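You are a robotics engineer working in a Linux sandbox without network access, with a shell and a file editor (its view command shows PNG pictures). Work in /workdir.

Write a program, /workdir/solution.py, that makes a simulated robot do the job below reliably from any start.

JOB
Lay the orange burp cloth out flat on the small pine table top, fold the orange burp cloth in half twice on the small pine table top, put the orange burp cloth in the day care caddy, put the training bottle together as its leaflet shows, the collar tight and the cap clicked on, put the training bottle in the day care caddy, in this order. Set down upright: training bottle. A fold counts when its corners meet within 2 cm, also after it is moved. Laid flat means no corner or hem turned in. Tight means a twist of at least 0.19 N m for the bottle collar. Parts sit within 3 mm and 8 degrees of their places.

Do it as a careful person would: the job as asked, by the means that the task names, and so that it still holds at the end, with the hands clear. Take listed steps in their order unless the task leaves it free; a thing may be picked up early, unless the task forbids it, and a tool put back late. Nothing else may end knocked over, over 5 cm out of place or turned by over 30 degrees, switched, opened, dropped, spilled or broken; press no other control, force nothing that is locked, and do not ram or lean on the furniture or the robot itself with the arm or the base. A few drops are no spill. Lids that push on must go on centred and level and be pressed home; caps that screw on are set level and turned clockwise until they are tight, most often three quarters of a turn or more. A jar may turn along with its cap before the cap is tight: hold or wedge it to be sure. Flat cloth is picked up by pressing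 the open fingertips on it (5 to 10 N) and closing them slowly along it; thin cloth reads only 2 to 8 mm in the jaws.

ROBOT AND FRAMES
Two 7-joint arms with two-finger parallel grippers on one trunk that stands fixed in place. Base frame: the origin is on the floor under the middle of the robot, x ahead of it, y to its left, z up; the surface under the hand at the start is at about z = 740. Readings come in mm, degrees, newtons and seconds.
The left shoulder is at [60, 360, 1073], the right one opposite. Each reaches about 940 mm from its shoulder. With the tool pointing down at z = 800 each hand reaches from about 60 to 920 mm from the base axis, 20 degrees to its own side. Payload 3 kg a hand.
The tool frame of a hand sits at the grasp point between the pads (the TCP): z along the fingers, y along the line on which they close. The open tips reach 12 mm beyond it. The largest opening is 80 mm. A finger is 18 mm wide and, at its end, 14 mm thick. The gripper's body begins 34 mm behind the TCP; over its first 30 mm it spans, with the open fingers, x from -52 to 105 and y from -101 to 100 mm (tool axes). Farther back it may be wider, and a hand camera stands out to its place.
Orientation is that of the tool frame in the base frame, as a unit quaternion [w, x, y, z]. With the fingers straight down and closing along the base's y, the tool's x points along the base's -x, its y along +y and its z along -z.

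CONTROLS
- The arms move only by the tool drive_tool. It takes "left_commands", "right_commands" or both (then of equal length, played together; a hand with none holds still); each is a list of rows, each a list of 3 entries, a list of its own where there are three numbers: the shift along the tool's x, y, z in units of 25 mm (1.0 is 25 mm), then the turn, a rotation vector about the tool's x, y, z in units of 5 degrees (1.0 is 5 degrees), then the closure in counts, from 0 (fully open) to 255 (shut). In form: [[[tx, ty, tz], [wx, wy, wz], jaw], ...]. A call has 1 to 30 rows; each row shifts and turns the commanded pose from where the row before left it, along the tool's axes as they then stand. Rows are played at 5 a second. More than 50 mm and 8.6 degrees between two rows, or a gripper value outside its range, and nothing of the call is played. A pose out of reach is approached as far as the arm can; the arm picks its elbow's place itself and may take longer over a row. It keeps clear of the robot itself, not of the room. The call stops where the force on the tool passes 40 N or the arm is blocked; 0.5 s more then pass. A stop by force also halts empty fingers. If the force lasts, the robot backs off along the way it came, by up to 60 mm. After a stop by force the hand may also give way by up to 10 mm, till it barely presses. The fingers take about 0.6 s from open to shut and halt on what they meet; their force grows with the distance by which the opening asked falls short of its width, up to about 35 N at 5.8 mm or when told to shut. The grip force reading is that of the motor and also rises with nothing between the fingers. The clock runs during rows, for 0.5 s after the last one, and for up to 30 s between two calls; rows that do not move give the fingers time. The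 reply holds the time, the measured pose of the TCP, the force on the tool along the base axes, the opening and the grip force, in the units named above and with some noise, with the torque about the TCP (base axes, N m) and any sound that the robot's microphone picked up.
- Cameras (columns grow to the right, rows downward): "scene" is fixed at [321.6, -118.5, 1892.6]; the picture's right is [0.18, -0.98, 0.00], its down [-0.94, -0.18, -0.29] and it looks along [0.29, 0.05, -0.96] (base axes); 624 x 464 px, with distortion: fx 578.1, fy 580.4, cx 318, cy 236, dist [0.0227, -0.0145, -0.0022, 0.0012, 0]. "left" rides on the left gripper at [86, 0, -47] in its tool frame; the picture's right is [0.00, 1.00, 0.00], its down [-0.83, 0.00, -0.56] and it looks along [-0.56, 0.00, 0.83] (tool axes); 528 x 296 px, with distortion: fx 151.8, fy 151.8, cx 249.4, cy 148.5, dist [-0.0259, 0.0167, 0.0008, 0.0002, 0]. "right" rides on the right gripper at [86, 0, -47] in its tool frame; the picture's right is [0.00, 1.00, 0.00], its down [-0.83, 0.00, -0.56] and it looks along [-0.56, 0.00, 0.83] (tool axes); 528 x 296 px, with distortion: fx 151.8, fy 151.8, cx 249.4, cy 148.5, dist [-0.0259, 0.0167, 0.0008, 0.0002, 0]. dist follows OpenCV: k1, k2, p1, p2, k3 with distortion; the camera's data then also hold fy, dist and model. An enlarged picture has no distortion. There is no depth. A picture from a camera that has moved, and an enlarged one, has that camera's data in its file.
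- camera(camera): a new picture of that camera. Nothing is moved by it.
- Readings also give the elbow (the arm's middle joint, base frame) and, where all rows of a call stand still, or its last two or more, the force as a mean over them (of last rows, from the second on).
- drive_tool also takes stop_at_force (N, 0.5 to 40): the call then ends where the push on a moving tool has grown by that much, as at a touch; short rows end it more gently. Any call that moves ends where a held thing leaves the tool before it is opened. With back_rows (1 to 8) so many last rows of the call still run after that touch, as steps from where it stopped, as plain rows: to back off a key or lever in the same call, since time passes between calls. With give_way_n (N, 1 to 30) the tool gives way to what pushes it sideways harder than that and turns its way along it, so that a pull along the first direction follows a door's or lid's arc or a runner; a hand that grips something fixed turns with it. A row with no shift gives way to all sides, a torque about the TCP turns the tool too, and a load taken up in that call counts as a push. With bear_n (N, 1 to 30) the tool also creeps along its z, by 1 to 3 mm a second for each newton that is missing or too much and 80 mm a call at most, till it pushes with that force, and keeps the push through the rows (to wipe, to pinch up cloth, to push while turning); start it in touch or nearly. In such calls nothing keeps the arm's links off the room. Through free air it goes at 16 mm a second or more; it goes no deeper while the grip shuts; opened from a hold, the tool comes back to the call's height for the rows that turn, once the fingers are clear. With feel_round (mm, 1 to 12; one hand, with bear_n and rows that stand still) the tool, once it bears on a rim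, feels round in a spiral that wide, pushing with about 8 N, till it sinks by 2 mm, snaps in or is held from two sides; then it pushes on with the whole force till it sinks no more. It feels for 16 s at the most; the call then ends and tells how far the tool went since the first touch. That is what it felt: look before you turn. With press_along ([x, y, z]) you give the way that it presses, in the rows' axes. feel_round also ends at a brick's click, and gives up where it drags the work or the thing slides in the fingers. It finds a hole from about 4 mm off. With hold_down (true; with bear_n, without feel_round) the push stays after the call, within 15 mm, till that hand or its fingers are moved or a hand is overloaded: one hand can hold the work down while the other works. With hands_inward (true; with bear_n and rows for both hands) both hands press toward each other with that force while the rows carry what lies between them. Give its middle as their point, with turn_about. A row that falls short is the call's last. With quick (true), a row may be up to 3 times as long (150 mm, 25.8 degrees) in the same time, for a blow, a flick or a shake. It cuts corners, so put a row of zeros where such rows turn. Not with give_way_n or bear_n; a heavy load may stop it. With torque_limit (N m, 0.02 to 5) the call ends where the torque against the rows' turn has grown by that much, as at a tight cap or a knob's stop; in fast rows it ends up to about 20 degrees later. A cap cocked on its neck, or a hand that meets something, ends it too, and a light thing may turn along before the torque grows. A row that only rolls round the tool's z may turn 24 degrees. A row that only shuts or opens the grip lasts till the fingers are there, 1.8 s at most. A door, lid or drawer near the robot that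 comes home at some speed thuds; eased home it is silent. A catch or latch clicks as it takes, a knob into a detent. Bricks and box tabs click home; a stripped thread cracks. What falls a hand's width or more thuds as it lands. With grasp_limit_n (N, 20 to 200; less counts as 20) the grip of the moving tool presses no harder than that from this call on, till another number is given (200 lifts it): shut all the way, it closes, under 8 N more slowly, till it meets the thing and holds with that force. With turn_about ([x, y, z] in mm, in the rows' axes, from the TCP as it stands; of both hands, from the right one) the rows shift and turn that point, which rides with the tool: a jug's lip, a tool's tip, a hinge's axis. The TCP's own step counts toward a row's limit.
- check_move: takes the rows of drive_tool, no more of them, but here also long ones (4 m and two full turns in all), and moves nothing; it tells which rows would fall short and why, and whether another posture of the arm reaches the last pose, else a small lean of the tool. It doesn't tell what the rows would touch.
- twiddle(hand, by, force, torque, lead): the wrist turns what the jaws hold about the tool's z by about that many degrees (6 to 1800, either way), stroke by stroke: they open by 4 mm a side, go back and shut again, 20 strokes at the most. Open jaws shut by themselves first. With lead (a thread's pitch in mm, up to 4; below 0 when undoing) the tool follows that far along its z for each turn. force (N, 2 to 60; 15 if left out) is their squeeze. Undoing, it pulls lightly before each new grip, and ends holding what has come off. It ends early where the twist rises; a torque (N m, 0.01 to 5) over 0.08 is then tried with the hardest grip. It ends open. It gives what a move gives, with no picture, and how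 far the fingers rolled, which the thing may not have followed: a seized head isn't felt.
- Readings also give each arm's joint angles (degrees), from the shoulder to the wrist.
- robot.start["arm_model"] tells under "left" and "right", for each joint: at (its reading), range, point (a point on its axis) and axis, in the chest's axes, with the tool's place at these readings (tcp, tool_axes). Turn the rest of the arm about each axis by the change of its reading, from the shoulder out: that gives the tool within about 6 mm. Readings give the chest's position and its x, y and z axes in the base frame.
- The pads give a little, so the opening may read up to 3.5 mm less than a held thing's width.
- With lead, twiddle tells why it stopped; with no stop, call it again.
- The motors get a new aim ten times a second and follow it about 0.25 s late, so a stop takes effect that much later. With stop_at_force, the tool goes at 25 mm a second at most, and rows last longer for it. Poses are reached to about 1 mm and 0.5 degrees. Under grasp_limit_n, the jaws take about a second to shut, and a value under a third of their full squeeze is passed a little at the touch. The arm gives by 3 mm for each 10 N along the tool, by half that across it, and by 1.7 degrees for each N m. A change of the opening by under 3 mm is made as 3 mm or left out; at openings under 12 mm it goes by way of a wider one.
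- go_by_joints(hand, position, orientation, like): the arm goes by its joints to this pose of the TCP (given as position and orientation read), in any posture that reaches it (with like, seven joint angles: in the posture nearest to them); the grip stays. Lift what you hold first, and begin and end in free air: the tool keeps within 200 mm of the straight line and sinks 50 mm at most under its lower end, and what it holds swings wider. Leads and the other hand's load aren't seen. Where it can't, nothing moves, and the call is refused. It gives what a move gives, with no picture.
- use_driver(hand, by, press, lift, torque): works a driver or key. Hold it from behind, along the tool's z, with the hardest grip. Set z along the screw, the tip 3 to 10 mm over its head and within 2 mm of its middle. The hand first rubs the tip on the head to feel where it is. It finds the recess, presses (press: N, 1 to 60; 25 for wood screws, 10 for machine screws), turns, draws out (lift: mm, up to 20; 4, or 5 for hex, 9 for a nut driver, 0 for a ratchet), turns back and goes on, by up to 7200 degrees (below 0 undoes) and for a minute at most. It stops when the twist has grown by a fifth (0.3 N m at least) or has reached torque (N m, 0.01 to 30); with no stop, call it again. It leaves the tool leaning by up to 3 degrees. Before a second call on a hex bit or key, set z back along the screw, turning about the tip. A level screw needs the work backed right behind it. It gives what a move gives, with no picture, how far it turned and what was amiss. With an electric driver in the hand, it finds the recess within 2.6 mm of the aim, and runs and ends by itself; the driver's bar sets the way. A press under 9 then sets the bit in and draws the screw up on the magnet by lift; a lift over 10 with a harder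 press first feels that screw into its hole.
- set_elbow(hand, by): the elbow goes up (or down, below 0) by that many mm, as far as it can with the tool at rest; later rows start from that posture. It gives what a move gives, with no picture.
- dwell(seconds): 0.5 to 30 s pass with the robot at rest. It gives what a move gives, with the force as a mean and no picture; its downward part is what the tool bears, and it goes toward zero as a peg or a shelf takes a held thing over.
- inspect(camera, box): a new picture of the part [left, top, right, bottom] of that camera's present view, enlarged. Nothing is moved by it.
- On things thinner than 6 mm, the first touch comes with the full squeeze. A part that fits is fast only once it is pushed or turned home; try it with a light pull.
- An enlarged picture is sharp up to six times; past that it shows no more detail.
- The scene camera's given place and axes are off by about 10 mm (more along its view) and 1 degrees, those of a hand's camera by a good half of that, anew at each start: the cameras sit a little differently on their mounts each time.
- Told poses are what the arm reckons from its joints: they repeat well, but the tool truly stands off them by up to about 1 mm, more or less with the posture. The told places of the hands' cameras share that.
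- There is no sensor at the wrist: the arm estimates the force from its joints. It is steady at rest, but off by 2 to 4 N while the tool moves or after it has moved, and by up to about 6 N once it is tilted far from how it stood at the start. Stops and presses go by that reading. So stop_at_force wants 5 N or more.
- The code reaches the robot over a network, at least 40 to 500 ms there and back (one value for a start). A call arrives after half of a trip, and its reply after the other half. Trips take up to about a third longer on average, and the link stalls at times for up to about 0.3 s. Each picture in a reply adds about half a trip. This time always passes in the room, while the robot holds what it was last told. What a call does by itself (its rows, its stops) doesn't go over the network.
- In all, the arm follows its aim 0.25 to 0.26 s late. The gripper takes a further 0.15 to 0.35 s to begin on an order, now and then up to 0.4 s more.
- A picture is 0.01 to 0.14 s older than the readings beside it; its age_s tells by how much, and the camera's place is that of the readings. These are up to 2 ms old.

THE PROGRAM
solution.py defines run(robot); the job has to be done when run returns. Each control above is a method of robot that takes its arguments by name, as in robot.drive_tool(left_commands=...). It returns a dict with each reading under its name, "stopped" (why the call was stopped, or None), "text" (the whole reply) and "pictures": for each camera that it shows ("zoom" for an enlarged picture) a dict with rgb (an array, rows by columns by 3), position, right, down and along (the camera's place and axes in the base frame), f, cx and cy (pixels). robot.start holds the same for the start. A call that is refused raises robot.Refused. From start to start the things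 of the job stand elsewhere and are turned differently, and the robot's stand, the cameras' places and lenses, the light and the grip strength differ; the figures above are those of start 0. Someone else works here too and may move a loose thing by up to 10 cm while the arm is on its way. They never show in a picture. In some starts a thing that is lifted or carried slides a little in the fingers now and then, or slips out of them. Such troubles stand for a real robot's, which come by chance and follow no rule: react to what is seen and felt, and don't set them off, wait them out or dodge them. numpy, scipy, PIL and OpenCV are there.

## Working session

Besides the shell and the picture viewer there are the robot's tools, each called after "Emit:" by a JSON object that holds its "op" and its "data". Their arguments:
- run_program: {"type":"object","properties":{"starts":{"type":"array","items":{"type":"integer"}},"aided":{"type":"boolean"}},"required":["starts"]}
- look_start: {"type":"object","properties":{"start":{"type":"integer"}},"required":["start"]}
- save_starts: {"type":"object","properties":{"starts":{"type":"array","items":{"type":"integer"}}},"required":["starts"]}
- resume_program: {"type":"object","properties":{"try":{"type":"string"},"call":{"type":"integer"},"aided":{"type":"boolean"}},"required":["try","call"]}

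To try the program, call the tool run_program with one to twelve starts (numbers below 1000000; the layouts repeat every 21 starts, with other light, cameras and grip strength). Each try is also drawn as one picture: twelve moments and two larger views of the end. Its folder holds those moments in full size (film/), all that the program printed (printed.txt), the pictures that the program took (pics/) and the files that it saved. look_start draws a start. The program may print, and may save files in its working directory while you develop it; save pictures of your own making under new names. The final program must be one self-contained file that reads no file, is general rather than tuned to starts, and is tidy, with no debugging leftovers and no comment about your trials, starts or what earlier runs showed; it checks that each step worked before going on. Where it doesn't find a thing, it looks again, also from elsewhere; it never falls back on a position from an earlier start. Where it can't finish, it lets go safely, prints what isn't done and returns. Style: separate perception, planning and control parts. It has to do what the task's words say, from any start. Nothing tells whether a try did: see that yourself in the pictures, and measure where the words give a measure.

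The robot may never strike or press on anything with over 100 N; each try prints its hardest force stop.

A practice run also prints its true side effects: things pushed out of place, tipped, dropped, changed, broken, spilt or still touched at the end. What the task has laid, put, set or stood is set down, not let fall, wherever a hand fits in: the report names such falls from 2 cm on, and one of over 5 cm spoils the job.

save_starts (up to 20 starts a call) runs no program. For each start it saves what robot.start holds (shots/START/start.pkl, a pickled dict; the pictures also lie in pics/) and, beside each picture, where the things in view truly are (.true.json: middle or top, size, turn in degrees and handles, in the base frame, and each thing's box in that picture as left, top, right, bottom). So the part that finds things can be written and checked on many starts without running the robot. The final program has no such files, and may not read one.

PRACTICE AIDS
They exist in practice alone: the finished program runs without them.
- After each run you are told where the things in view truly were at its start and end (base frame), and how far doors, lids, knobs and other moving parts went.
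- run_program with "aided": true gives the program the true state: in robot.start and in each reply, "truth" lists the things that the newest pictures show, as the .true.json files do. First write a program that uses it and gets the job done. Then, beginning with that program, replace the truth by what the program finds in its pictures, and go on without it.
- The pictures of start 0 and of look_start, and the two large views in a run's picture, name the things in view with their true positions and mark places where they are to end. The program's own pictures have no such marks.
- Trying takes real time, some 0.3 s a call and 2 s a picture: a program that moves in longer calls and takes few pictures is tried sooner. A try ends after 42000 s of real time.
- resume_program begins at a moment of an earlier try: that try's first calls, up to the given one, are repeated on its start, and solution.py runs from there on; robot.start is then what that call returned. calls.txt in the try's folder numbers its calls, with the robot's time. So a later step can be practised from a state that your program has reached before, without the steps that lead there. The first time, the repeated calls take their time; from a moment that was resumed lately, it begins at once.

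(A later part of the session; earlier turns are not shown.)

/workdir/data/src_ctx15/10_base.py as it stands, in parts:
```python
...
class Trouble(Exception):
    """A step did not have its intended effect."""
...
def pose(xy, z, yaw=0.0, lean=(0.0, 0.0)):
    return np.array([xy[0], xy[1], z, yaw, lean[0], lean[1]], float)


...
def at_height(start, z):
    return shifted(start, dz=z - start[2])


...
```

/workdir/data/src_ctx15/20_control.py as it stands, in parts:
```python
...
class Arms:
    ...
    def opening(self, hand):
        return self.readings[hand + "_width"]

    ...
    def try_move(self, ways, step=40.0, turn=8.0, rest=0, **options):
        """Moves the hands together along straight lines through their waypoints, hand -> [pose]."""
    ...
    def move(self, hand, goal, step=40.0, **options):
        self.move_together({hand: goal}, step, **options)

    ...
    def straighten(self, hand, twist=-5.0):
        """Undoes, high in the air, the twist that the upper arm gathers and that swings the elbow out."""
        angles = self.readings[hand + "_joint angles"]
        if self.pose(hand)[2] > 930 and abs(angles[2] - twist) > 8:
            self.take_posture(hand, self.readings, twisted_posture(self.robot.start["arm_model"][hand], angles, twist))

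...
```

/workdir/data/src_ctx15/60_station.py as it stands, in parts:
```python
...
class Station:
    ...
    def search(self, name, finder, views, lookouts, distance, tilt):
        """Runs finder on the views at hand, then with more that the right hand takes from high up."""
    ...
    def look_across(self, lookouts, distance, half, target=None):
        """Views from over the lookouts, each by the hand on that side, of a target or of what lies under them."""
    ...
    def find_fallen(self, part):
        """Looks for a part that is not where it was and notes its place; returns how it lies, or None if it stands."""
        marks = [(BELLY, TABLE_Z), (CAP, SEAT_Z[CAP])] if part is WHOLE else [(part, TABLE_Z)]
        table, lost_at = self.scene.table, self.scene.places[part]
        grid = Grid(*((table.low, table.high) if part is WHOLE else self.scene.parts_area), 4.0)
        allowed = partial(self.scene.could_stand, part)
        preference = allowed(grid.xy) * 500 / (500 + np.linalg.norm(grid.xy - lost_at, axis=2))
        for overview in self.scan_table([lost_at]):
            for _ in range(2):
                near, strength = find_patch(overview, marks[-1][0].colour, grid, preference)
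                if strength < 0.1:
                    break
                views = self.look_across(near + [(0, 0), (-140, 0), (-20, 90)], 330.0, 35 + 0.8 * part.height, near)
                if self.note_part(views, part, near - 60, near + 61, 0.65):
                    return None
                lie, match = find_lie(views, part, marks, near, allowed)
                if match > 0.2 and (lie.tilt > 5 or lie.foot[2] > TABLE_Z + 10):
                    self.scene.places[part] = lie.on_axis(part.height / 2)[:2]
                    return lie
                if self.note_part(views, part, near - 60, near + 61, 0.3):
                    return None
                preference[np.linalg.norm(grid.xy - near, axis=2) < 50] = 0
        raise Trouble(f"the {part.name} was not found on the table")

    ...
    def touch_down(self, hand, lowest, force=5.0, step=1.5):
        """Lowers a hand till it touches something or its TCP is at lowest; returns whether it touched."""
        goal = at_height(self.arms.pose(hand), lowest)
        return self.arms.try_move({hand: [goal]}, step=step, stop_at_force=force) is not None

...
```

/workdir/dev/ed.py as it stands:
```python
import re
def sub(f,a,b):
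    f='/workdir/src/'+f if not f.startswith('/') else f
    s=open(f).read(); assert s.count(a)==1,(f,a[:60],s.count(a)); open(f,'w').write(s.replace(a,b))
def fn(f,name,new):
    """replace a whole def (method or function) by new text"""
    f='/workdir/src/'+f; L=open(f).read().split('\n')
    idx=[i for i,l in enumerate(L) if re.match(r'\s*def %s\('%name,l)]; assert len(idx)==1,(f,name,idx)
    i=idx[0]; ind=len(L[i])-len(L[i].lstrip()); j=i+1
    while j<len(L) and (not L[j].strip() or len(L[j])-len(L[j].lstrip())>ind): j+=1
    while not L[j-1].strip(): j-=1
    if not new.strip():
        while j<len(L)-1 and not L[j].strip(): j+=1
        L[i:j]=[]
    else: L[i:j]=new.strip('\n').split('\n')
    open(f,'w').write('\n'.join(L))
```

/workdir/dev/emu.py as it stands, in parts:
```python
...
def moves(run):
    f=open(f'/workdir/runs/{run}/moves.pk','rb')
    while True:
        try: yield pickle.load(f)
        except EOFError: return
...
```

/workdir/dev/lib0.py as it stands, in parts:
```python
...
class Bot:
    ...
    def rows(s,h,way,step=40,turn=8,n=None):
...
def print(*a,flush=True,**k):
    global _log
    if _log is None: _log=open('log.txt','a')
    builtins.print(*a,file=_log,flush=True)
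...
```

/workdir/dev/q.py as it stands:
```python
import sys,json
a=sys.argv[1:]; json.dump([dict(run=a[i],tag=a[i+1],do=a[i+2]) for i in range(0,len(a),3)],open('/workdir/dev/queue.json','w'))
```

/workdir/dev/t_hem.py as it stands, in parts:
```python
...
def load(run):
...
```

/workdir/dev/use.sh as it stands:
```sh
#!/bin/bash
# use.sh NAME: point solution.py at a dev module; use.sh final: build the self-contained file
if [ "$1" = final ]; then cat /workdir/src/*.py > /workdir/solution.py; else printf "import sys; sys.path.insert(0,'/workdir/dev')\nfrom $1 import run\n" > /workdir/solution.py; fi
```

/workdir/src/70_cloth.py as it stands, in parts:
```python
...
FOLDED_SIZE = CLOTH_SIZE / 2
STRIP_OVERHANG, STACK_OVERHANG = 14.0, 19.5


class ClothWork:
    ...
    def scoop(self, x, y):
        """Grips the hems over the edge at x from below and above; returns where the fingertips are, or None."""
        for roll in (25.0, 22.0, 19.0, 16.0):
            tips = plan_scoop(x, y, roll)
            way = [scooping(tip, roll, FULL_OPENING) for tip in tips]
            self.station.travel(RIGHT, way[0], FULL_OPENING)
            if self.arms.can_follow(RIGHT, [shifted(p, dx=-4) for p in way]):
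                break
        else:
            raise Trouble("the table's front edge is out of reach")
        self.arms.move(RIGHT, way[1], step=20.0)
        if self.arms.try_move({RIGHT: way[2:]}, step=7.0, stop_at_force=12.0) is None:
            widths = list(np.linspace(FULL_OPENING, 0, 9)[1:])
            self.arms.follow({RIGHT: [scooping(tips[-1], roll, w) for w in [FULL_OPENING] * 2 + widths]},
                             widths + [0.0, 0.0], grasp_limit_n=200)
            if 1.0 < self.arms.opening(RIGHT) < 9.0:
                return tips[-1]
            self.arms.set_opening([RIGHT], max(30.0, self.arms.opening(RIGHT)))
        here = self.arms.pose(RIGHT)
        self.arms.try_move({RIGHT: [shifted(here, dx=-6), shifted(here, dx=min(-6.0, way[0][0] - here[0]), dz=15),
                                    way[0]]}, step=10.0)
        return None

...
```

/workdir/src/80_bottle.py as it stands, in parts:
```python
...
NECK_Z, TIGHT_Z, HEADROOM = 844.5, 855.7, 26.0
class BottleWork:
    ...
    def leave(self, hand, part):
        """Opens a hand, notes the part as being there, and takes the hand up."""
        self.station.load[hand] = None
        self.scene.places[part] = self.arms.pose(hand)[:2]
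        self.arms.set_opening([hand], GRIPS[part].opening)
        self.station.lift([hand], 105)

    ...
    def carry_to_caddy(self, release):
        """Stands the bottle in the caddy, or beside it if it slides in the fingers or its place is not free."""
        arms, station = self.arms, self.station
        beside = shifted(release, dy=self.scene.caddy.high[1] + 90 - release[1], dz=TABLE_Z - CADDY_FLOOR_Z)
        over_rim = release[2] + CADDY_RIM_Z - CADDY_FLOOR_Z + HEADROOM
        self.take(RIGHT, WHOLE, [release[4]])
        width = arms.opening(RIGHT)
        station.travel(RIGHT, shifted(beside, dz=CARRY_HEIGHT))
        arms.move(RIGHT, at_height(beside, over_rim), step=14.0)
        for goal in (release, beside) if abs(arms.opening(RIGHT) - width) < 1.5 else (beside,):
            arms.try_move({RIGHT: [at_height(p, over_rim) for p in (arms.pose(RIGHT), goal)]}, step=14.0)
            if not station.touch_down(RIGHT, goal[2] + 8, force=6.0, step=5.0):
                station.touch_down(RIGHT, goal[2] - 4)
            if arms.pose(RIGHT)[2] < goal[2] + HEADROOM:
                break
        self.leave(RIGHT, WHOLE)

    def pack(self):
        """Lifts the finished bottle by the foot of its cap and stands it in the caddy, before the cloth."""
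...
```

```bash
cd /workdir; awk '$1>=588 && $1<=622' runs/142_start265/calls.log | cut -c1-200 | sed 's/\["right joints.*//' ; python - <<'EOF'
import pickle
f=open('runs/142_start265/moves.pk','rb')
while True:
    try: n,name,k,r=pickle.load(f)
    except EOFError: break
    if n==612: print(r['text'])
EOF
grep -l "leant" runs/1[34]*/calls.log | tr '\n' ' '; grep -h -o -E "the (left|right) [a-z ]* leant on [^']*" runs/1[234]*/calls.log | sort | uniq -c
```

```text
588 None inspect {'camera': 'left', 'box': [78, 75, 437, 277]} 
589 932.8 drive_tool  l[10] [402.0, 380.0, 955.8] F[0.3, -1.5, 0.6] Tz-0.08 w0.0 g0.2 E[-4, 343, 1393] ["left joints allow a turn about the tool's z of: [160.0, -260.0]"]
590 934.2 drive_tool  l[4] [400.4, 379.8, 1090.9] F[0.8, -1.1, 0.4] Tz-0.16 w0.0 g0.0 E[-70, 331, 1370] ["left joints allow a turn about the tool's z of: [170.0, -270.0]"]
591 935.5 go_by_joints {'hand': 'left'} l[0] [400.5, 380.3, 1091.2] F[0.4, -0.8, 0.7] Tz-0.23 w0.0 g0.0 E[-71, 375, 1370] 
592 936.3 drive_tool  r[1] [569.8, -320.3, 1054.6] F[1.0, 0.3, 0.4] Tz0.2 w79.9 g0.0 E[114, -355, 1395] J[6, -5, -1, 127, 0, 58, -85] 
593 939.9 drive_tool  r[14] [612.2, -329.8, 1053.5] F[-0.6, -1.8, 0.7] Tz-0.06 w79.9 g0.0 E[222, -348, 1355] J[6, 16, -4, 98, 2, 88, 2] 
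594 940.8 drive_tool  r[1] [611.6, -329.1, 1054.7] F[-1.2, -1.2, -1.5] Tz0.0 w79.9 g0.1 E[222, -346, 1356] J[6, 15, -4, 98, 2, 88, 2] 
595 None camera {'camera': 'right'} 
596 942.3 drive_tool  r[3] [610.5, -329.6, 964.2] F[0.1, -0.2, -1.0] Tz0.09 w79.9 g0.1 E[245, -345, 1342] J[6, 20, -4, 105, 2, 77, 2] 
597 946.1 drive_tool  r[16] [617.9, -285.5, 964.0] F[-0.9, 0.1, -1.0] Tz0.08 w79.9 g0.1 E[207, -330, 1362] J[9, 13, 4, 118, -27, 57, -60] 
598 947.2 go_by_joints {'hand': 'right'} r[0] [617.7, -285.1, 964.2] F[0.9, -0.5, -0.1] Tz0.03 w79.9 g0.1 E[205, -321, 1363] J[17, 13, -4, 118, -24, 57, -62] 
599 948.0 drive_tool  r[1] [618.1, -286.4, 964.1] F[0.2, -1.7, -0.5] Tz0.06 w79.9 g0.0 E[205, -322, 1363] J[17, 13, -4, 118, -25, 56, -62] 
600 None inspect {'camera': 'right', 'box': [170, 50, 387, 172]} 
601 951.4 drive_tool  r[8] [536.9, 3.4, 963.3] F[0.6, -1.1, -1.9] Tz0.14 w72.0 g0.1 E[198, -267, 1354] J[29, 16, 8, 114, -3, 50, -23] 
602 952.6 go_by_joints {'hand': 'right'} r[0] [537.0, 3.1, 963.5] F[2.3, -0.6, -1.4] Tz0.13 w72.0 g0.0 E[188, -256, 1355] J[41, 16, -4, 114, 2, 50, -26] 
603 953.5 drive_tool  r[1] [536.5, 3.8, 963.4] F[1.9, -1.1, -0.9] Tz0.15 w72.0 g0.1 E[188, -255, 1354] J[41, 16, -4, 114, 1, 50, -26] 
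604 None inspect {'camera': 'right', 'box': [107, 50, 379, 203]} 
605 955.7 drive_tool  r[3] [534.7, 5.2, 903.4] F[0.0, -0.6, -0.4] Tz0.13 w72.0 g0.2 E[207, -239, 1338] J[41, 21, -3, 117, 2, 42, -26] 
606 957.9 drive_tool {'stop_at_force': 9.0} r[8] [535.1, 6.0, 864.4] F[1.2, -0.7, 0.2] Tz0.06 w72.0 g0.0 E[221, -227, 1323] J[40, 25, -3, 117, 2, 38, -26] 
607 960.2 drive_tool {'grasp_limit_n': 20} r[3] [535.5, 5.6, 864.5] F[1.0, -0.3, -0.2] Tz0.04 w51.8 g16.5 E[221, -227, 1323] J[40, 25, -3, 117, 2, 38, -26] 
608 961.2 drive_tool  r[2] [534.5, 4.8, 877.7] F[0.9, 0.9, -3.0] Tz-0.11 w51.8 g17.0 E[217, -232, 1329] J[40, 24, -3, 117, 2, 39, -26] 
609 964.5 drive_tool  r[13] [445.2, -151.4, 878.5] F[0.8, 0.9, -3.3] Tz0.11 w51.8 g17.0 E[143, -311, 1385] J[42, 3, -13, 149, 2, 28, 26] 
610 965.4 drive_tool  r[1] [445.0, -151.5, 877.6] F[0.1, 0.8, -2.4] Tz0.13 w51.8 g16.7 E[143, -311, 1385] J[42, 3, -13, 150, 1, 28, 28] 
611 967.2 drive_tool  r[6] [444.9, -151.6, 949.9] F[1.2, 0.4, -4.8] Tz0.01 w51.8 g16.6 E[99, -350, 1397] J[41, -8, -13, 148, -3, 40, 31] 
612 970.4 drive_tool  r[15] [443.7, -292.8, 949.1] F[0.9, 0.5, -2.4] Tz0.27 w51.8 g17.3 E[60, -400, 1396] J[33, -17, -24, 156, -11, 40, 18] 
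613 974.0 drive_tool {'stop_at_force': 6.0} r[15] [444.1, -293.7, 875.4] F[0.4, -0.6, -0.8] Tz0.21 w51.8 g17.2 E[123, -360, 1393] J[35, -4, -26, 158, -4, 26, 13] 
614 976.1 drive_tool {'stop_at_force': 5.0} r[8] [444.5, -293.4, 868.8] F[1.0, -2.0, 1.1] Tz0.11 w51.8 g17.0 E[129, -355, 1391] J[35, -3, -26, 158, -3, 24, 12] 
615 977.3 drive_tool  r[1] [444.4, -293.4, 868.8] F[1.2, -1.5, 0.9] Tz0.11 w71.8 g0.1 E[129, -355, 1391] J[35, -3, -26, 158, -3, 24, 12] 
616 978.4 drive_tool  r[2] [444.3, -293.2, 878.6] F[0.2, -0.3, -1.9] Tz-0.02 w71.8 g0.1 E[119, -362, 1394] J[35, -5, -26, 158, -5, 26, 14] 
617 979.8 drive_tool  r[4] [444.0, -293.7, 974.2] F[1.1, -0.3, -1.5] Tz0.0 w71.8 g0.1 E[43, -407, 1395] J[31, -20, -22, 155, -11, 45, 18] 
618 None inspect {'camera': 'right', 'box': [145, 65, 359, 185]} 
619 981.4 go_by_joints {'hand': 'right'} r[0] [444.0, -293.5, 974.8] F[1.0, 1.3, -0.5] Tz-0.1 w71.8 g0.0 E[36, -372, 1399] J[14, -19, -4, 155, -2, 45, 12] 
620 984.5 drive_tool  r[12] [569.6, -320.1, 973.9] F[0.7, 0.3, -0.9] Tz0.0 w71.8 g0.1 E[147, -352, 1386] J[19, 1, -15, 133, 1, 46, -86] 
621 985.6 go_by_joints {'hand': 'right'} r[0] [569.5, -320.0, 974.1] F[0.7, 0.2, -0.9] Tz0.01 w71.8 g0.1 E[147, -352, 1386] J[19, 1, -15, 133, 1, 46, -86] 
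622 986.9 drive_tool  r[3] [570.5, -320.0, 1089.6] F[0.4, 0.0, -3.1] Tz0.16 w71.8 g0.1 E[105, -366, 1396] J[19, -7, -14, 124, -2, 63, -84] 
time: 970.4
left_position: [400.3, 380.2, 1090.4]
left_orientation: [-0.001, 0.705, 0.709, -0.001]
left_force: [1.3, -2.3, 1.0]
left_ft_torque: [0.05, 0.1, -0.06]
left_width: 0.0
left_grasp_force: 0.1
left_joint angles: [3.2, -38.6, -5.7, 151.4, -3.9, 67.4, -89.5]
left_elbow: [-72.1, 376.1, 1370.9]
right_position: [443.7, -292.8, 949.1]
right_orientation: [-0.001, 0.0, 1.0, -0.003]
right_force: [0.9, 0.5, -2.4]
right_ft_torque: [0.19, 0.18, 0.27]
right_width: 51.8
right_grasp_force: 17.3
right_joint angles: [33.1, -17.1, -24.5, 155.9, -11.2, 40.4, 18.2]
right_elbow: [60.9, -400.1, 1396.9]
right joints allow a turn about the tool's z of: [110.0, -260.0]
the right forearm leant on something, up to 15 N
chest position: [0.0, 0.6, 1073.0]
chest axes: [[1.0, 0.0, 0.0], [0.0, 1.0, -0.0005], [0.0, 0.0005, 1.0]]
stops so far: 2, the hardest at 40 N
stopped in row 13 (right hand): the arm was blocked (forearm on something outside); the commanded pose is now the measured one
runs/131_start252/calls.log runs/142_start265/calls.log runs/142_start269/calls.log       1 the right forearm leant on something, up to 10 N
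      2 the right forearm leant on something, up to 11 N
      1 the right forearm leant on something, up to 13 N
      1 the right forearm leant on something, up to 15 N
      1 the right forearm leant on something, up to 18 N
      1 the right forearm leant on something, up to 20 N
      1 the right forearm leant on something, up to 22 N
      2 the right forearm leant on something, up to 23 N
      1 the right forearm leant on something, up to 25 N
      1 the right forearm leant on something, up to 5 N
```

```bash
cd /workdir; grep -H "leant" runs/*/calls.log | sed 's/\["right joints[^]]*\]",//; s/calls.log//' | cut -c1-250 | tail -30; ls runs/142_start265 runs/142_start265/film
```

```text
runs/103_start218/:22 34.8 drive_tool  r[14] [465.8, -334.7, 1089.9] F[-1.2, -0.2, -0.4] Tz-0.08 w80.1 g0.0 E[33, -505, 1364]  'the right forearm leant on something, up to 40 N', 'hardest press of base, trunk or arm so far: 35 N', 'stopped in row 14 
runs/103_start219/:22 34.6 drive_tool  r[14] [550.0, -324.9, 1086.9] F[-1.9, -2.2, 0.9] Tz-0.19 w79.9 g0.0 E[128, -386, 1390]  'the right forearm leant on something, up to 106 N', 'hardest press of base, trunk or arm so far: 49 N', 'stopped in row 8 
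runs/103_start228/:234 441.4 drive_tool  l[10] [370.0, 110.9, 887.2] F[-1.9, -0.9, 0.3] Tz-0.35 w1.9 g41.9 E[86, 302, 1393] r[10] [370.9, -226.6, 890.3] F[-0.6, -1.0, -1.0] Tz0.09 w1.9 g41.8 E[144, -476, 1365] ["left joints allow a turn about the too
runs/103_start228/:235 442.7 drive_tool  l[2] [354.1, 110.1, 871.0] F[-0.8, -0.4, -0.4] Tz-0.14 w1.9 g42.3 E[92, 302, 1393] r[2] [355.7, -227.9, 873.5] F[0.8, -0.8, 0.1] Tz0.11 w1.9 g41.9 E[145, -466, 1370] ["left joints allow a turn about the tool's
runs/103_start228/:260 491.5 drive_tool {'bear_n': 5} r[6] [432.6, -106.0, 753.5] F[-0.6, 0.7, -0.6] Tz0.08 w77.5 g0.1 E[331, -482, 1207]  'the right forearm leant on something, up to 15 N', 'stopped in row 6 (right hand): the arm was blocked (forear
runs/103_start228/:261 492.9 drive_tool  r[2] [431.8, -103.9, 761.6] F[-0.6, -0.2, -0.4] Tz-0.05 w77.5 g0.1 E[328, -484, 1212]  'the right forearm leant on something, up to 37 N', 'stopped in row 2 (right hand): the arm was blocked; the commanded pos
runs/103_start228/:262 494.2 drive_tool  r[3] [430.4, -102.6, 764.8] F[-1.5, -0.3, -0.8] Tz0.03 w77.5 g0.0 E[328, -483, 1213]  'the right forearm leant on something, up to 29 N', 'stopped in row 2 (right hand): the arm was blocked; the commanded pose
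runs/103_start228/:263 495.3 drive_tool  r[5] [429.1, -101.4, 766.5] F[0.1, -0.5, -1.7] Tz-0.03 w77.5 g0.2 E[326, -483, 1215]  'the right forearm leant on something, up to 28 N', 'stopped in row 2 (right hand): the arm was blocked; the commanded pose
runs/103_start228/:266 499.1 drive_tool  r[2] [428.3, -100.2, 775.1] F[-1.3, 0.3, -0.9] Tz-0.15 w77.5 g0.0 E[324, -485, 1220]  'the right forearm leant on something, up to 29 N', 'stopped in row 2 (right hand): the arm was blocked; the commanded pose
runs/103_start228/:267 500.3 drive_tool  r[7] [428.1, -99.2, 777.9] F[0.0, 0.4, -0.3] Tz-0.04 w77.5 g0.1 E[323, -485, 1221]  'the right forearm leant on something, up to 31 N', 'stopped in row 2 (right hand): the arm was blocked; the commanded pose i
runs/103_start228/:268 501.4 drive_tool  r[8] [426.7, -98.9, 779.4] F[0.7, 0.7, -1.0] Tz0.05 w77.5 g0.0 E[322, -484, 1222]  'the right forearm leant on something, up to 18 N', 'stopped in row 2 (right hand): the arm was blocked; the commanded pose is
runs/104_start228/:285 519.1 drive_tool  r[2] [387.3, -379.7, 923.4] F[-0.1, -0.9, 0.1] Tz0.01 w80.0 g0.1 E[5, -442, 1384] J[27, -27, -37, 167, -26, 39, -75]  'the right forearm leant on something, up to 16 N', 'stopped in row 2 (right hand): the arm
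runs/104_start228/:286 520.4 drive_tool  l[2] [398.7, 380.6, 1099.4] F[-0.9, 0.1, -2.6] Tz-0.04 w14.0 g0.1 E[-73, 327, 1369] ["left joints allow a turn about the tool's z of: [170.0, -270.0]", 'the right forearm leant on something, up to 7 N']
runs/104_start228/:287 521.4 drive_tool  l[1] [399.2, 381.0, 1099.9] F[-0.4, -0.1, -1.6] Tz-0.15 w14.0 g0.1 E[-73, 327, 1370] ["left joints allow a turn about the tool's z of: [170.0, -270.0]", 'the right forearm leant on something, up to 6 N']
runs/104_start228/:288 523.5 drive_tool  r[2] [387.6, -379.9, 927.1] F[0.8, -0.5, -0.6] Tz0.16 w80.0 g0.0 E[3, -435, 1386] J[24, -27, -33, 167, -23, 39, -77]  'the right forearm leant on something, up to 35 N', 'hardest press of base, trunk or arm so
runs/109_start214/:74 112.9 drive_tool  r[10] [446.1, -305.3, 1120.3] F[-0.2, 0.3, 0.4] Tz-0.12 w0.0 g17.7 E[-18, -402, 1387] J[19, -30, -9, 141, -6, 69, -73]  'the right forearm leant on something, up to 34 N', 'stopped in row 10 (right hand): the a
runs/110_start214/:325 549.9 drive_tool  r[8] [419.7, -318.2, 1088.6] F[-0.1, 0.5, 1.1] Tz0.03 w79.6 g0.2 E[-41, -420, 1377] J[21, -35, -13, 149, -9, 66, -76]  'the right forearm leant on something, up to 36 N', 'stopped in row 8 (right hand): the ar
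runs/110_start214/:326 550.9 drive_tool  r[1] [420.0, -319.6, 1090.7] F[0.5, 0.3, 0.1] Tz-0.04 w79.6 g0.2 E[-42, -420, 1378] J[21, -35, -13, 148, -8, 66, -76]  'the right forearm leant on something, up to 26 N']
runs/131_start252/:595 874.8 go_by_joints {'hand': 'right'} r[0] [211.4, -187.9, 996.1] F[1.8, 2.0, 0.1] Tz-0.05 w80.0 g0.1 E[-36, -493, 1355] J[55, -45, 2, 168, -10, 75, -29] ['the right forearm leant on something, up to 25 N', 'stopped (right hand)
runs/131_start252/:596 875.5 drive_tool  r[1] [210.1, -187.0, 996.2] F[1.7, 2.2, 0.1] Tz-0.1 w80.0 g0.1 E[-36, -493, 1355] J[55, -45, 2, 168, -10, 75, -29]  'the right forearm leant on something, up to 20 N']
runs/131_start252/:598 877.0 drive_tool  r[4] [330.9, -97.3, 997.3] F[1.0, 0.0, 0.6] Tz-0.1 w80.0 g0.1 E[59, -362, 1399] J[50, -15, 0, 145, -14, 66, -33]  'the right forearm leant on something, up to 11 N']
runs/142_start265/:612 970.4 drive_tool  r[15] [443.7, -292.8, 949.1] F[0.9, 0.5, -2.4] Tz0.27 w51.8 g17.3 E[60, -400, 1396] J[33, -17, -24, 156, -11, 40, 18]  'the right forearm leant on something, up to 15 N', 'stopped in row 13 (right hand): the a
runs/142_start265/:613 974.0 drive_tool {'stop_at_force': 6.0} r[15] [444.1, -293.7, 875.4] F[0.4, -0.6, -0.8] Tz0.21 w51.8 g17.2 E[123, -360, 1393] J[35, -4, -26, 158, -4, 26, 13]  'the right forearm leant on something, up to 11 N']
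runs/142_start269/:572 883.1 drive_tool {'stop_at_force': 6.0} r[15] [445.5, -345.1, 932.0] F[0.8, 1.6, 0.7] Tz-0.07 w52.3 g16.9 E[64, -398, 1397] J[27, -15, -26, 158, -12, 37, 10]  'the right forearm leant on something, up to 23 N', 'stopped in row 
runs/142_start269/:573 884.1 drive_tool  r[16] [445.6, -345.5, 935.4] F[-0.7, 3.0, -0.7] Tz-0.09 w52.3 g16.7 E[62, -399, 1397] J[27, -16, -26, 157, -12, 37, 11]  'the right forearm leant on something, up to 22 N', 'stopped in row 2 (right hand): the 
runs/142_start269/:574 885.1 drive_tool {'stop_at_force': 6.0} r[13] [444.9, -345.3, 931.3] F[0.2, 1.7, 0.8] Tz-0.07 w52.3 g17.2 E[65, -398, 1397] J[27, -15, -26, 158, -12, 37, 10]  'the right forearm leant on something, up to 18 N', 'stopped in row 
runs/142_start269/:575 886.3 drive_tool  r[1] [445.4, -345.7, 931.6] F[0.1, 1.5, 1.3] Tz-0.06 w72.2 g0.0 E[65, -398, 1396] J[27, -15, -26, 158, -12, 37, 10]  'the right forearm leant on something, up to 10 N']
runs/142_start269/:576 887.3 drive_tool  r[2] [445.5, -346.2, 941.6] F[0.0, 1.3, -0.1] Tz-0.1 w72.2 g0.0 E[57, -402, 1396] J[26, -17, -26, 157, -12, 39, 11]  'the right forearm leant on something, up to 13 N']
runs/142_start269/:577 888.4 drive_tool  r[4] [445.4, -345.2, 967.0] F[-0.2, 1.7, -0.2] Tz0.02 w72.2 g0.0 E[38, -408, 1395] J[26, -21, -25, 156, -12, 44, 11]  'the right forearm leant on something, up to 23 N', 'stopped in row 3 (right hand): the arm
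runs/142_start269/:579 890.0 go_by_joints {'hand': 'right'} r[0] [445.6, -345.0, 967.1] F[0.0, 1.2, 1.0] Tz0.04 w72.2 g0.1 E[35, -370, 1399] J[8, -19, -6, 156, -3, 43, 4] ['the right forearm leant on something, up to 5 N']
runs/142_start265:
calls.log
calls.txt
film
film.png
moves.pk
pics
printed.txt
solution.py
state_assembled.pk
state_band.pk
state_cap.pk
state_cleared.pk
state_collar.pk
state_flat.pk
state_fold1.pk
state_fold2.pk
state_nipple.pk
state_packed.pk
state_ring.pk
state_vent.pk
steps.log

runs/142_start265/film:
00_0s.png
01_35s.png
02_72s.png
03_111s.png
04_161s.png
05_229s.png
06_355s.png
07_490s.png
08_637s.png
09_747s.png
10_877s.png
11_988s.png
```

View /workdir/runs/142_start269/film.png

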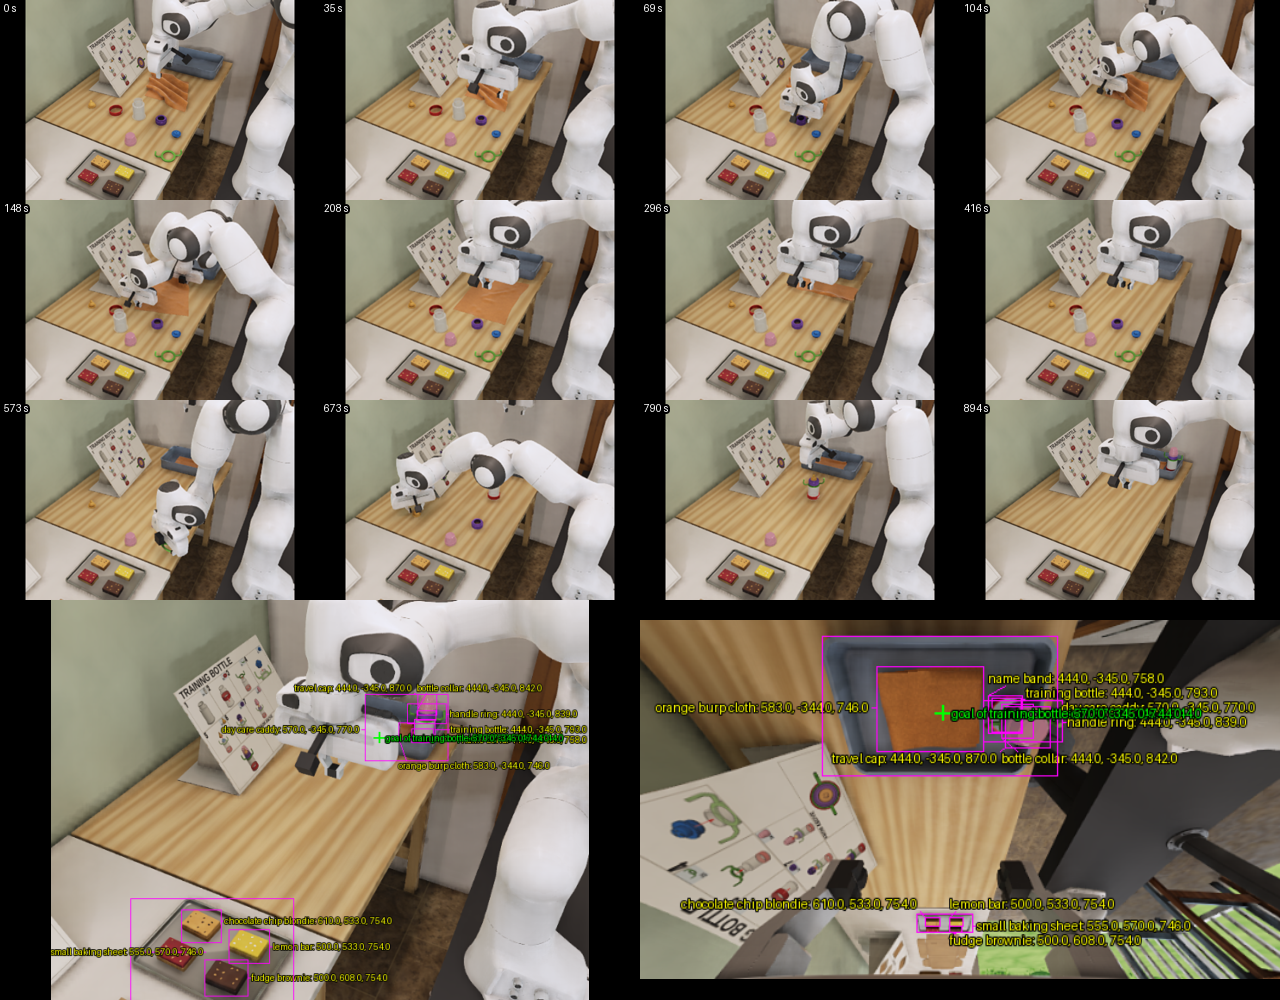

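```bash
cd /workdir; cat > dev/wall.py <<'EOF'
import glob,re,sys,numpy as np
for d in sorted(sum([glob.glob('/workdir/runs/%s*'%a) for a in sys.argv[1:]],[])):
    try: S=open(d+'/steps.log').read(); L=open(d+'/calls.log').read().split('\n')
    except Exception: continue
    m=re.search(r'find_table .*-> Box\[\s*(\S+)\s+(\S+?)\s*\]',S)
    if not m: continue
    tx,ty=float(m[1]),float(m[2]); rows=[]
    steps=[(int(l.split()[0]),l.split()[1]) for l in S.split('\n') if l]
    for l in L:
        if m:=re.search(r'^(\d+) .* r\[\d+\] (\[[^]]*\]).* E(\[[^]]*\]) J(\[[^]]*\])',l):
            e=eval(m[3]); rows.append((e[1]-(ty-467.5)-102,int(m[1]),[int(v) for v in eval(m[2])],eval(m[4])[:4]))
    rows.sort(); out=[]
    for r in rows:
        if r[0]<int(25) and all(abs(r[1]-o[1])>6 for o in out): out.append(r)
    print(d[-12:],int(tx),int(ty),'min %d'%rows[0][0])
    for r in out[:5]: print('     %d'%r[0],*r[1:],next((s for n,s in steps if n>=r[1]),'end'))
EOF
python dev/wall.py 142 131
```

```text
131_start252 709 -82 min -45
     -45 595 [211, -187, 996] [55, -45, 2, 168] find_upright
131_start253 759 -80 min 68
131_start254 808 -30 min 27
131_start255 710 -132 min 108
131_start256 759 -33 min 27
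131_start257 609 -82 min 31
131_start258 711 -83 min 52
131_start259 711 -82 min 50
131_start260 810 -133 min 122
131_start261 759 -33 min 27
131_start262 610 -81 min 26
131_start263 611 -82 min 73
142_start252 709 -81 min 32
142_start263 610 -82 min 59
142_start264 709 -133 min 77
142_start265 710 -32 min -9
     -9 617 [444, -293, 974] [31, -20, -22, 155] leave
142_start266 710 -82 min 82
142_start267 758 -82 min 82
142_start268 710 -84 min 33
142_start269 710 -34 min -8
     -8 577 [445, -345, 967] [26, -21, -25, 156] leave
142_start270 610 -84 min 22
     22 629 [346, -397, 951] [15, -36, -26, 168] leave
142_start271 710 -82 min 35
142_start272 660 -134 min 79
142_start273 710 -83 min 22
     22 532 [447, -396, 971] [26, -22, -34, 155] leave
```

```bash
cd /workdir/dev; cat > /tmp/e2.py <<'EOF'
from ed import *
sub('60_station.py','''                views = self.look_across(near + [(0, 0), (-140, 0), (-20, 90)], 330.0, 35 + 0.8 * part.height, near)
''','''                lookouts = near + [(0, 0), (140 if near[0] < 480 else -140, 0), (-20, 90)]
                views = self.look_across(lookouts, 330.0, 35 + 0.8 * part.height, near)
''')
sub('80_bottle.py','''        arms.move(RIGHT, at_height(beside, over_rim), step=14.0)
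        for goal in (release, beside) if abs(arms.opening(RIGHT) - width) < 1.5 else (beside,):
            arms.try_move({RIGHT: [at_height(p, over_rim) for p in (arms.pose(RIGHT), goal)]}, step=14.0)
            if not station.touch_down(RIGHT, goal[2] + 8, force=6.0, step=5.0):
                station.touch_down(RIGHT, goal[2] - 4)
            if arms.pose(RIGHT)[2] < goal[2] + HEADROOM:
                break
        self.leave(RIGHT, WHOLE)
''','''        arms.move(RIGHT, at_height(beside, over_rim), step=14.0)
        arms.straighten(RIGHT, twist=8.0)
        for goal in (release, beside) if abs(arms.opening(RIGHT) - width) < 1.5 else (beside,):
            arms.try_move({RIGHT: [at_height(p, over_rim) for p in (arms.pose(RIGHT), goal)]}, step=14.0)
            if not station.touch_down(RIGHT, goal[2] + 8, force=6.0, step=5.0):
                station.touch_down(RIGHT, goal[2] - 4)
            if arms.pose(RIGHT)[2] < goal[2] + HEADROOM:
                return self.leave(RIGHT, WHOLE)
        raise Trouble("the bottle could not be set down")
''')
EOF
PYTHONPATH=. python /tmp/e2.py; cd ..; awk '$1>=315 && $1<=332' runs/142_start252/calls.log | cut -c1-150;  awk '$1>=277 && $1<=296' runs/142_start263/calls.log | cut -c1-150; python dev/fs.py 142 131
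```

```text
315 None inspect {'camera': 'right', 'box': [81, 9, 415, 196]} 
316 462.2 drive_tool  r[5] [342.7, -93.4, 894.0] F[-0.1, 2.2, 0.3] Tz-0.26 w80.0 g0.1 E[87, -337, 1397] J[40, -8, 0, 162, -67, 17, 14] ["right joints 
317 463.2 drive_tool  r[2] [342.3, -94.2, 847.5] F[-1.4, 1.7, 1.4] Tz-0.25 w80.0 g0.0 E[132, -301, 1386] J[38, 2, 1, 157, -88, 16, 34] ["right joints 
318 None check_move  
319 464.7 drive_tool  r[4] [342.5, -92.6, 767.7] F[-1.7, 2.4, 0.2] Tz-0.15 w80.0 g0.0 E[198, -243, 1344] J[40, 19, 0, 148, -112, 17, 60] ["right joint
320 469.0 drive_tool {'stop_at_force': 12.0} r[17] [388.7, -93.9, 772.9] F[-2.2, 1.5, 0.3] Tz-0.2 w80.0 g0.1 E[213, -248, 1337] J[37, 21, -2, 143, -11
321 471.9 drive_tool {'grasp_limit_n': 200} r[10] [353.0, -93.1, 758.3] F[0.2, 1.6, 6.7] Tz-0.31 w3.6 g42.7 E[212, -240, 1335] J[38, 22, 2, 146, -116,
322 476.7 drive_tool  r[21] [509.4, -94.3, 1004.3] F[0.4, 0.2, 0.1] Tz-0.09 w3.1 g43.0 E[133, -318, 1388] J[5, 0, 26, 128, 0, 51, -59] ["right joints 
323 478.2 go_by_joints {'hand': 'right'} r[0] [509.1, -94.2, 1004.0] F[0.3, 0.2, 0.1] Tz-0.1 w3.1 g43.2 E[133, -318, 1388] J[5, 0, 26, 129, 0, 51, -59
324 481.6 drive_tool  r[14] [703.1, -381.6, 1010.3] F[0.0, 1.0, -0.2] Tz-0.08 w3.1 g43.2 E[243, -380, 1343] J[-11, 20, 10, 101, -4, 59, -90] ["right j
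325 482.9 go_by_joints {'hand': 'right'} r[0] [703.0, -381.6, 1010.9] F[0.2, 0.3, 0.1] Tz0.0 w3.1 g42.5 E[243, -360, 1344] J[2, 19, -4, 102, 2, 59, -9
326 489.2 drive_tool  r[29] [533.5, -381.4, 772.6] F[2.0, -1.3, 8.8] Tz-0.11 w3.1 g42.9 E[264, -363, 1328] J[-1, 24, -2, 141, 3, 15, -94] ["right join
327 491.4 drive_tool  r[1] [533.3, -381.5, 773.7] F[0.6, 0.2, 0.6] Tz0.01 w44.5 g0.0 E[262, -365, 1328] J[-1, 24, -2, 141, 3, 15, -95] ["right joints 
328 493.4 drive_tool  r[7] [489.9, -380.9, 766.2] F[0.8, 0.0, 1.8] Tz-0.1 w43.5 g0.1 E[253, -366, 1335] J[-1, 22, -1, 148, 2, 11, -95] ["right joints 
329 494.3 drive_tool  r[2] [490.0, -380.9, 776.0] F[-0.3, 0.5, 0.7] Tz-0.11 w43.5 g0.1 E[243, -366, 1343] J[-1, 20, -1, 148, 2, 12, -95] ["right joint
330 495.9 drive_tool  r[5] [489.3, -380.8, 916.6] F[1.2, 0.5, 0.7] Tz-0.22 w43.5 g0.1 E[118, -364, 1394] J[-1, -4, -2, 150, 0, 35, -93] ["right joints
331 497.2 drive_tool  r[1] [489.3, -380.5, 949.5] F[0.1, -0.7, 0.6] Tz-0.08 w79.6 g0.1 E[93, -363, 1398] J[-1, -9, -2, 149, 0, 40, -93] ["right joints
332 498.6 drive_tool  r[4] [618.0, -335.6, 950.8] F[1.7, 0.0, 0.8] Tz-0.21 w79.6 g0.1 E[209, -343, 1363] J[4, 13, 4, 121, -29, 54, -63] ["right joints
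277 None inspect {'camera': 'right', 'box': [91, 2, 434, 194]} 
278 421.7 drive_tool  r[5] [243.7, -46.7, 893.5] F[-1.6, 0.8, -0.7] Tz-0.05 w80.1 g0.1 E[61, -343, 1399] J[55, -12, 6, 165, -57, 24, 23] ["right joint
279 422.7 drive_tool  r[2] [241.5, -46.8, 848.0] F[-1.2, 1.4, -0.2] Tz-0.04 w80.1 g0.1 E[97, -295, 1391] J[52, -2, 8, 161, -72, 22, 38] ["right joints
280 None check_move  
281 423.6 drive_tool  r[1] [243.4, -46.3, 846.6] F[-1.9, 1.3, -0.4] Tz-0.17 w80.1 g0.0 E[100, -295, 1390] J[51, -1, 7, 161, -69, 20, 34] ["right joint
282 None check_move  
283 424.4 drive_tool  r[1] [245.2, -46.4, 843.8] F[-2.3, 2.8, -0.4] Tz-0.17 w80.1 g0.1 E[104, -293, 1390] J[50, 0, 6, 162, -63, 18, 27] ["right joints
284 None check_move  
285 426.0 drive_tool  r[4] [244.0, -46.7, 764.5] F[-3.2, 1.0, -1.0] Tz0.15 w80.1 g0.0 E[162, -215, 1348] J[54, 18, 1, 152, -94, 16, 58] ["right joints
286 429.8 drive_tool {'stop_at_force': 12.0} r[14] [291.9, -46.4, 769.4] F[-3.4, -0.3, -0.9] Tz0.06 w80.1 g0.0 E[177, -221, 1345] J[50, 19, -2, 149, -
287 432.6 drive_tool {'grasp_limit_n': 200} r[10] [253.4, -45.8, 757.8] F[0.8, 0.2, 2.4] Tz0.12 w2.4 g7.1 E[171, -211, 1341] J[53, 20, 1, 150, -97, 16
288 437.4 drive_tool  r[21] [408.8, -45.5, 1005.7] F[-0.7, 1.0, -3.2] Tz-0.18 w2.4 g6.8 E[78, -327, 1397] J[27, -9, 15, 138, 3, 50, -50] ["right joint
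289 438.6 go_by_joints {'hand': 'right'} r[0] [408.6, -45.4, 1005.9] F[-1.4, 1.1, -2.2] Tz-0.01 w2.4 g7.4 E[88, -338, 1397] J[45, -8, -2, 138, 0, 50, 
290 442.4 drive_tool  r[16] [603.3, -382.6, 1009.9] F[-2.9, 1.4, -1.2] Tz0.03 w2.4 g7.5 E[161, -355, 1384] J[23, 4, -25, 124, 2, 53, -94] ["right join
291 443.9 go_by_joints {'hand': 'right'} r[0] [603.4, -382.2, 1009.8] F[-1.3, 2.1, -1.2] Tz-0.13 w2.4 g7.1 E[159, -361, 1383] J[9, 3, -12, 124, 1, 52,
292 450.3 drive_tool  r[29] [428.0, -382.1, 771.4] F[-2.8, 1.4, 1.1] Tz0.18 w2.4 g7.1 E[227, -357, 1354] J[3, 16, -4, 159, 10, 5, -101] ["right joints
293 451.9 drive_tool  r[1] [427.7, -381.9, 771.1] F[-2.8, 0.3, -1.6] Tz0.06 w43.8 g0.0 E[227, -357, 1354] J[3, 16, -4, 159, 10, 5, -101] ["right joint
294 453.7 drive_tool  r[6] [388.7, -381.0, 769.9] F[0.3, -0.5, -3.9] Tz0.05 w43.8 g0.1 E[215, -360, 1360] J[0, 14, -1, 165, 11, 1, -101] ["right joint
295 454.7 drive_tool  r[2] [388.5, -381.1, 780.0] F[-0.2, -0.4, -3.0] Tz-0.09 w43.8 g0.0 E[203, -360, 1366] J[1, 11, -2, 166, 10, 2, -101] ["right joi
296 456.3 drive_tool  r[5] [388.8, -380.7, 919.9] F[-0.2, 1.6, -1.9] Tz0.13 w43.8 g0.1 E[15, -385, 1395] J[8, -23, -14, 168, -9, 36, -87] ["right join
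131 252 | oh 12.9 len 385/374 in[10,10] w3.1g42 w2.1g42 => -10,  8   4,  5 G15 | oh 21.8 in[12,13,4,18] w3.1g43 w2.9g42 =>   8, -9  -6, -9 G14
131 253 | oh 11.1 len 384/371 in[7,8] w3.0g28 w2.3g29 =>  -6,  6   9,  0 G16 | oh 21.4 in[10,12,6,20] w4.6g29 w3.0g28 =>   6, -4 -10, -2 G15 =>   6, -4 -10, -2 G15
131 254 | oh 11.3 len 384/373 in[8,11] w3.1g31 w2.0g31 => -10,  3   6,  1 G16 | oh 19.3 in[15,15,7,21] w3.4g31 w3.1g30 =>   7, -3  -8, -3 G15 =>   7, -3  -8, -3 G15
131 255 | oh 13.7 len 386/373 in[9,11] w2.3g40 w2.3g40 => -10,  9  -4,  0 G14 | oh 22.4 in[20,20,12,17] w3.5g39 w3.2g40 =>   8,-10   6, -2 G13 =>   8,-10   6, -2 G13
131 256 | oh 11.8 len 379/371 in[6,8] w2.7g44 w2.0g45 =>  -8,  6   7,  4 G15 | oh 18.3 in[8,10,2,17] w3.6g45 w3.1g44 =>   6, -4  -9, -4 G15 =>   6, -4  -9, -4 G15
131 257 | oh 13.6 len 389/371 in[9,8] w2.3g26 w2.3g27 =>   4, 13   6,  3 G14 | oh 21.1 in[14,14,17,19] w3.6g26 w3.0g27 =>  -6,-12  -8, -4 G13 =>  -6,-12  -8, -4 G13
131 258 | oh 11.9 len 384/371 in[6,7] w3.0g39 w2.3g39 =>  -9, -1   6, -4 G15 | oh 22.1 in[15,17,7,21] w3.0g39 w3.0g39 =>   9,  4  -7,  4 G16 =>   9,  4  -7,  4 G16
131 259 | oh 11.1 len 386/372 in[8,6] w3.1g9 w2.4g8 =>  -6,  6   8,  0 G15 | oh 20.0 in[12,13,7,20] w4.6g26 w3.2g26 =>   6, -4  -9, -2 G15 =>   6, -4  -9, -2 G15
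131 260 | oh 11.7 len 381/373 in[12,13] w2.4g26 w2.4g25 =>   0,  6   4, -2 G9 | oh 20.6 in[15,15,16,19] w3.6g25 w3.1g26 =>   0, -4  -2,  2 G5 =>   0, -4  -2,  2 G5
131 261 | oh 12.5 len 389/374 in[8,8] w2.3g39 w2.3g39 => -14,  7  -4,  3 G15 | oh 17.1 in[17,18,6,15] w3.5g39 w3.1g39 =>  12, -9   4, -4 G16 =>  12, -9   4, -4 G16
131 262 | oh 13.7 len 382/377 in[11,9] w2.2g41 w2.2g41 =>   4,  6   4,  0 G7 | oh 18.7 in[10,11,14,14] w3.1g41 w3.0g41 =>   0, -6  -2,  0 G6 =>   0, -6  -2,  0 G6
131 263 | oh 13.5 len 386/370 in[7,7] w2.4g28 w2.4g29 =>   2, 10   6,  0 G12 | oh 18.9 in[12,13,14,17] w4.2g29 w3.1g28 =>   2, -9  -3, -2 G11
142 252 | oh 12.1 len 384/375 in[13,13] w2.1g42 w2.1g43 => -18,  0  -8, -4 G18 | oh 22.3 in[23,23,8,16] w3.6g42 w3.1g43 =>  67, -2   8,  4 G70 =>  67, -2   8,  4 G70
142 263 | oh 12.1 len 387/373 in[8,6] w2.4g28 w2.4g29 => -11,  9  -7,  2 G14 | oh 17.7 in[18,19,9,13] w2.4g7 w2.4g6
142 264 | oh 13.0 len 391/370 in[6,7] w2.4g34 w2.1g35 => -22, 11 -12,  4 G25 | oh 20.9 in[20,21,1,10] w3.1g34 w3.1g34 =>  21,-10  10, -4 G23 =>  21,-10  10, -4 G23
142 265 | oh 12.0 len 390/371 in[6,7] w3.6g13 w2.4g9 =>  -7,  1   8, -3 G15 | oh 18.7 in[12,14,6,21] w4.1g39 w2.9g39 =>   6,  2  -9,  4 G15 =>   6,  2  -9,  4 G15
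142 267 | oh 11.1 len 380/376 in[11,11] w2.6g32 w2.2g33 =>  -5,  4   5, -5 G13 | oh 19.2 in[12,15,9,19] w3.6g32 w3.1g32 =>   4, -1  -6,  5 G11
142 268 | oh 11.5 len 385/371 in[6,6] w3.4g26 w2.2g26 =>  -9, 11  -4,  3 G15 | oh 21.0 in[21,21,14,18] w3.1g26 w3.1g26 =>   9,-10   6, -2 G14 =>   9,-10   6, -2 G14
142 269 | oh 12.4 len 387/374 in[10,9] w2.3g44 w2.0g45 => -14,  2  -3, -5 G17 | oh 19.2 in[19,20,7,17] w3.1g44 w3.1g44 =>  13,  1   6,  8 G15 =>  13,  1   6,  8 G15
142 270 | oh 11.3 len 382/374 in[10,8] w2.2g32 w2.2g33 =>   6,  8   8,  0 G11 | oh 18.5 in[10,11,15,18] w3.2g33 w2.9g33 =>  -2, -8  -6, -2 G9 =>  -2, -8  -6, -2 G9
142 271 | oh 11.3 len 385/370 in[6,7] w2.7g12 w2.3g12 =>  -9,  6   5,  2 G14 | oh 21.7 in[15,17,8,21] w3.2g28 w3.2g28 =>  10, -4  -6, -4 G16 =>  10, -4  -6, -4 G16
142 272 | oh 12.7 len 392/371 in[6,9] w2.9g39 w2.1g40 =>  -9,  7   8,  5 G17 | oh 20.3 in[10,13,3,19] w3.8g39 w3.0g40 =>   6, -6  -8, -5 G15 =>   6, -6  -8, -5 G15
142 273 | oh 11.6 len 391/370 in[6,7] w2.9g27 w2.2g26 =>  -4,  6  12,  2 G17 | oh 20.7 in[6,7,3,18] w4.6g26 w3.1g27 =>   6, -4 -10, -3 G16 =>   6, -4 -10, -3 G16
```

```bash
cd /workdir/dev; python - <<'EOF'
from ed import *
sub('70_cloth.py','for roll in (25.0, 22.0, 19.0, 16.0):','for roll in SCOOP_ROLLS:')
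sub('70_cloth.py','STRIP_OVERHANG, STACK_OVERHANG = 14.0, 19.5\n','STRIP_OVERHANG, STACK_OVERHANG = 14.0, 19.5\nSCOOP_ROLLS = (25.0, 22.0, 19.0, 16.0)\n')
EOF
cd ..; grep -H "KEEP fold1" runs/142_*/steps.log | sed 's/runs.//; s/.steps.log//'; L="c.look(Box(plan_flat_cloth(st.scene).centre+[10,0],STRIP_SIZE));"; F="c.fold_again()"
python dev/q.py 142_start272 fold1 "K.STRIP_OVERHANG=19;$L$F" 142_start272 fold1 "K.SCOOP_ROLLS=(19.,16.);$L$F" 142_start273 fold1 "K.STRIP_OVERHANG=19;$L$F" 142_start273 fold1 "K.SCOOP_ROLLS=(19.,16.);$L$F" ; dev/use.sh cl; grep -c . runs/142_start272/calls.txt; sed -n '200,203p' runs/142_start272/calls.txt | cut -c1-100; awk '$1==202' runs/142_start272/calls.log | cut -c1-80
```

```text
142_start252:175 KEEP fold1 175
142_start263:188 KEEP fold1 188
142_start264:205 KEEP fold1 205
142_start265:212 KEEP fold1 212
142_start267:189 KEEP fold1 189
142_start268:200 KEEP fold1 200
142_start269:175 KEEP fold1 175
142_start270:242 KEEP fold1 242
142_start271:168 KEEP fold1 168
142_start272:139 KEEP fold1 139
142_start273:176 KEEP fold1 176
535
200 373.7 s drive_tool
201 374.1 s check_move
202 375.9 s drive_tool
203 380.5 s drive_tool
202 375.9 drive_tool  r[4] [292.5, -91.9, 767.6] F[1.2, -0.6, -2.5] Tz0.28 w79.8
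```

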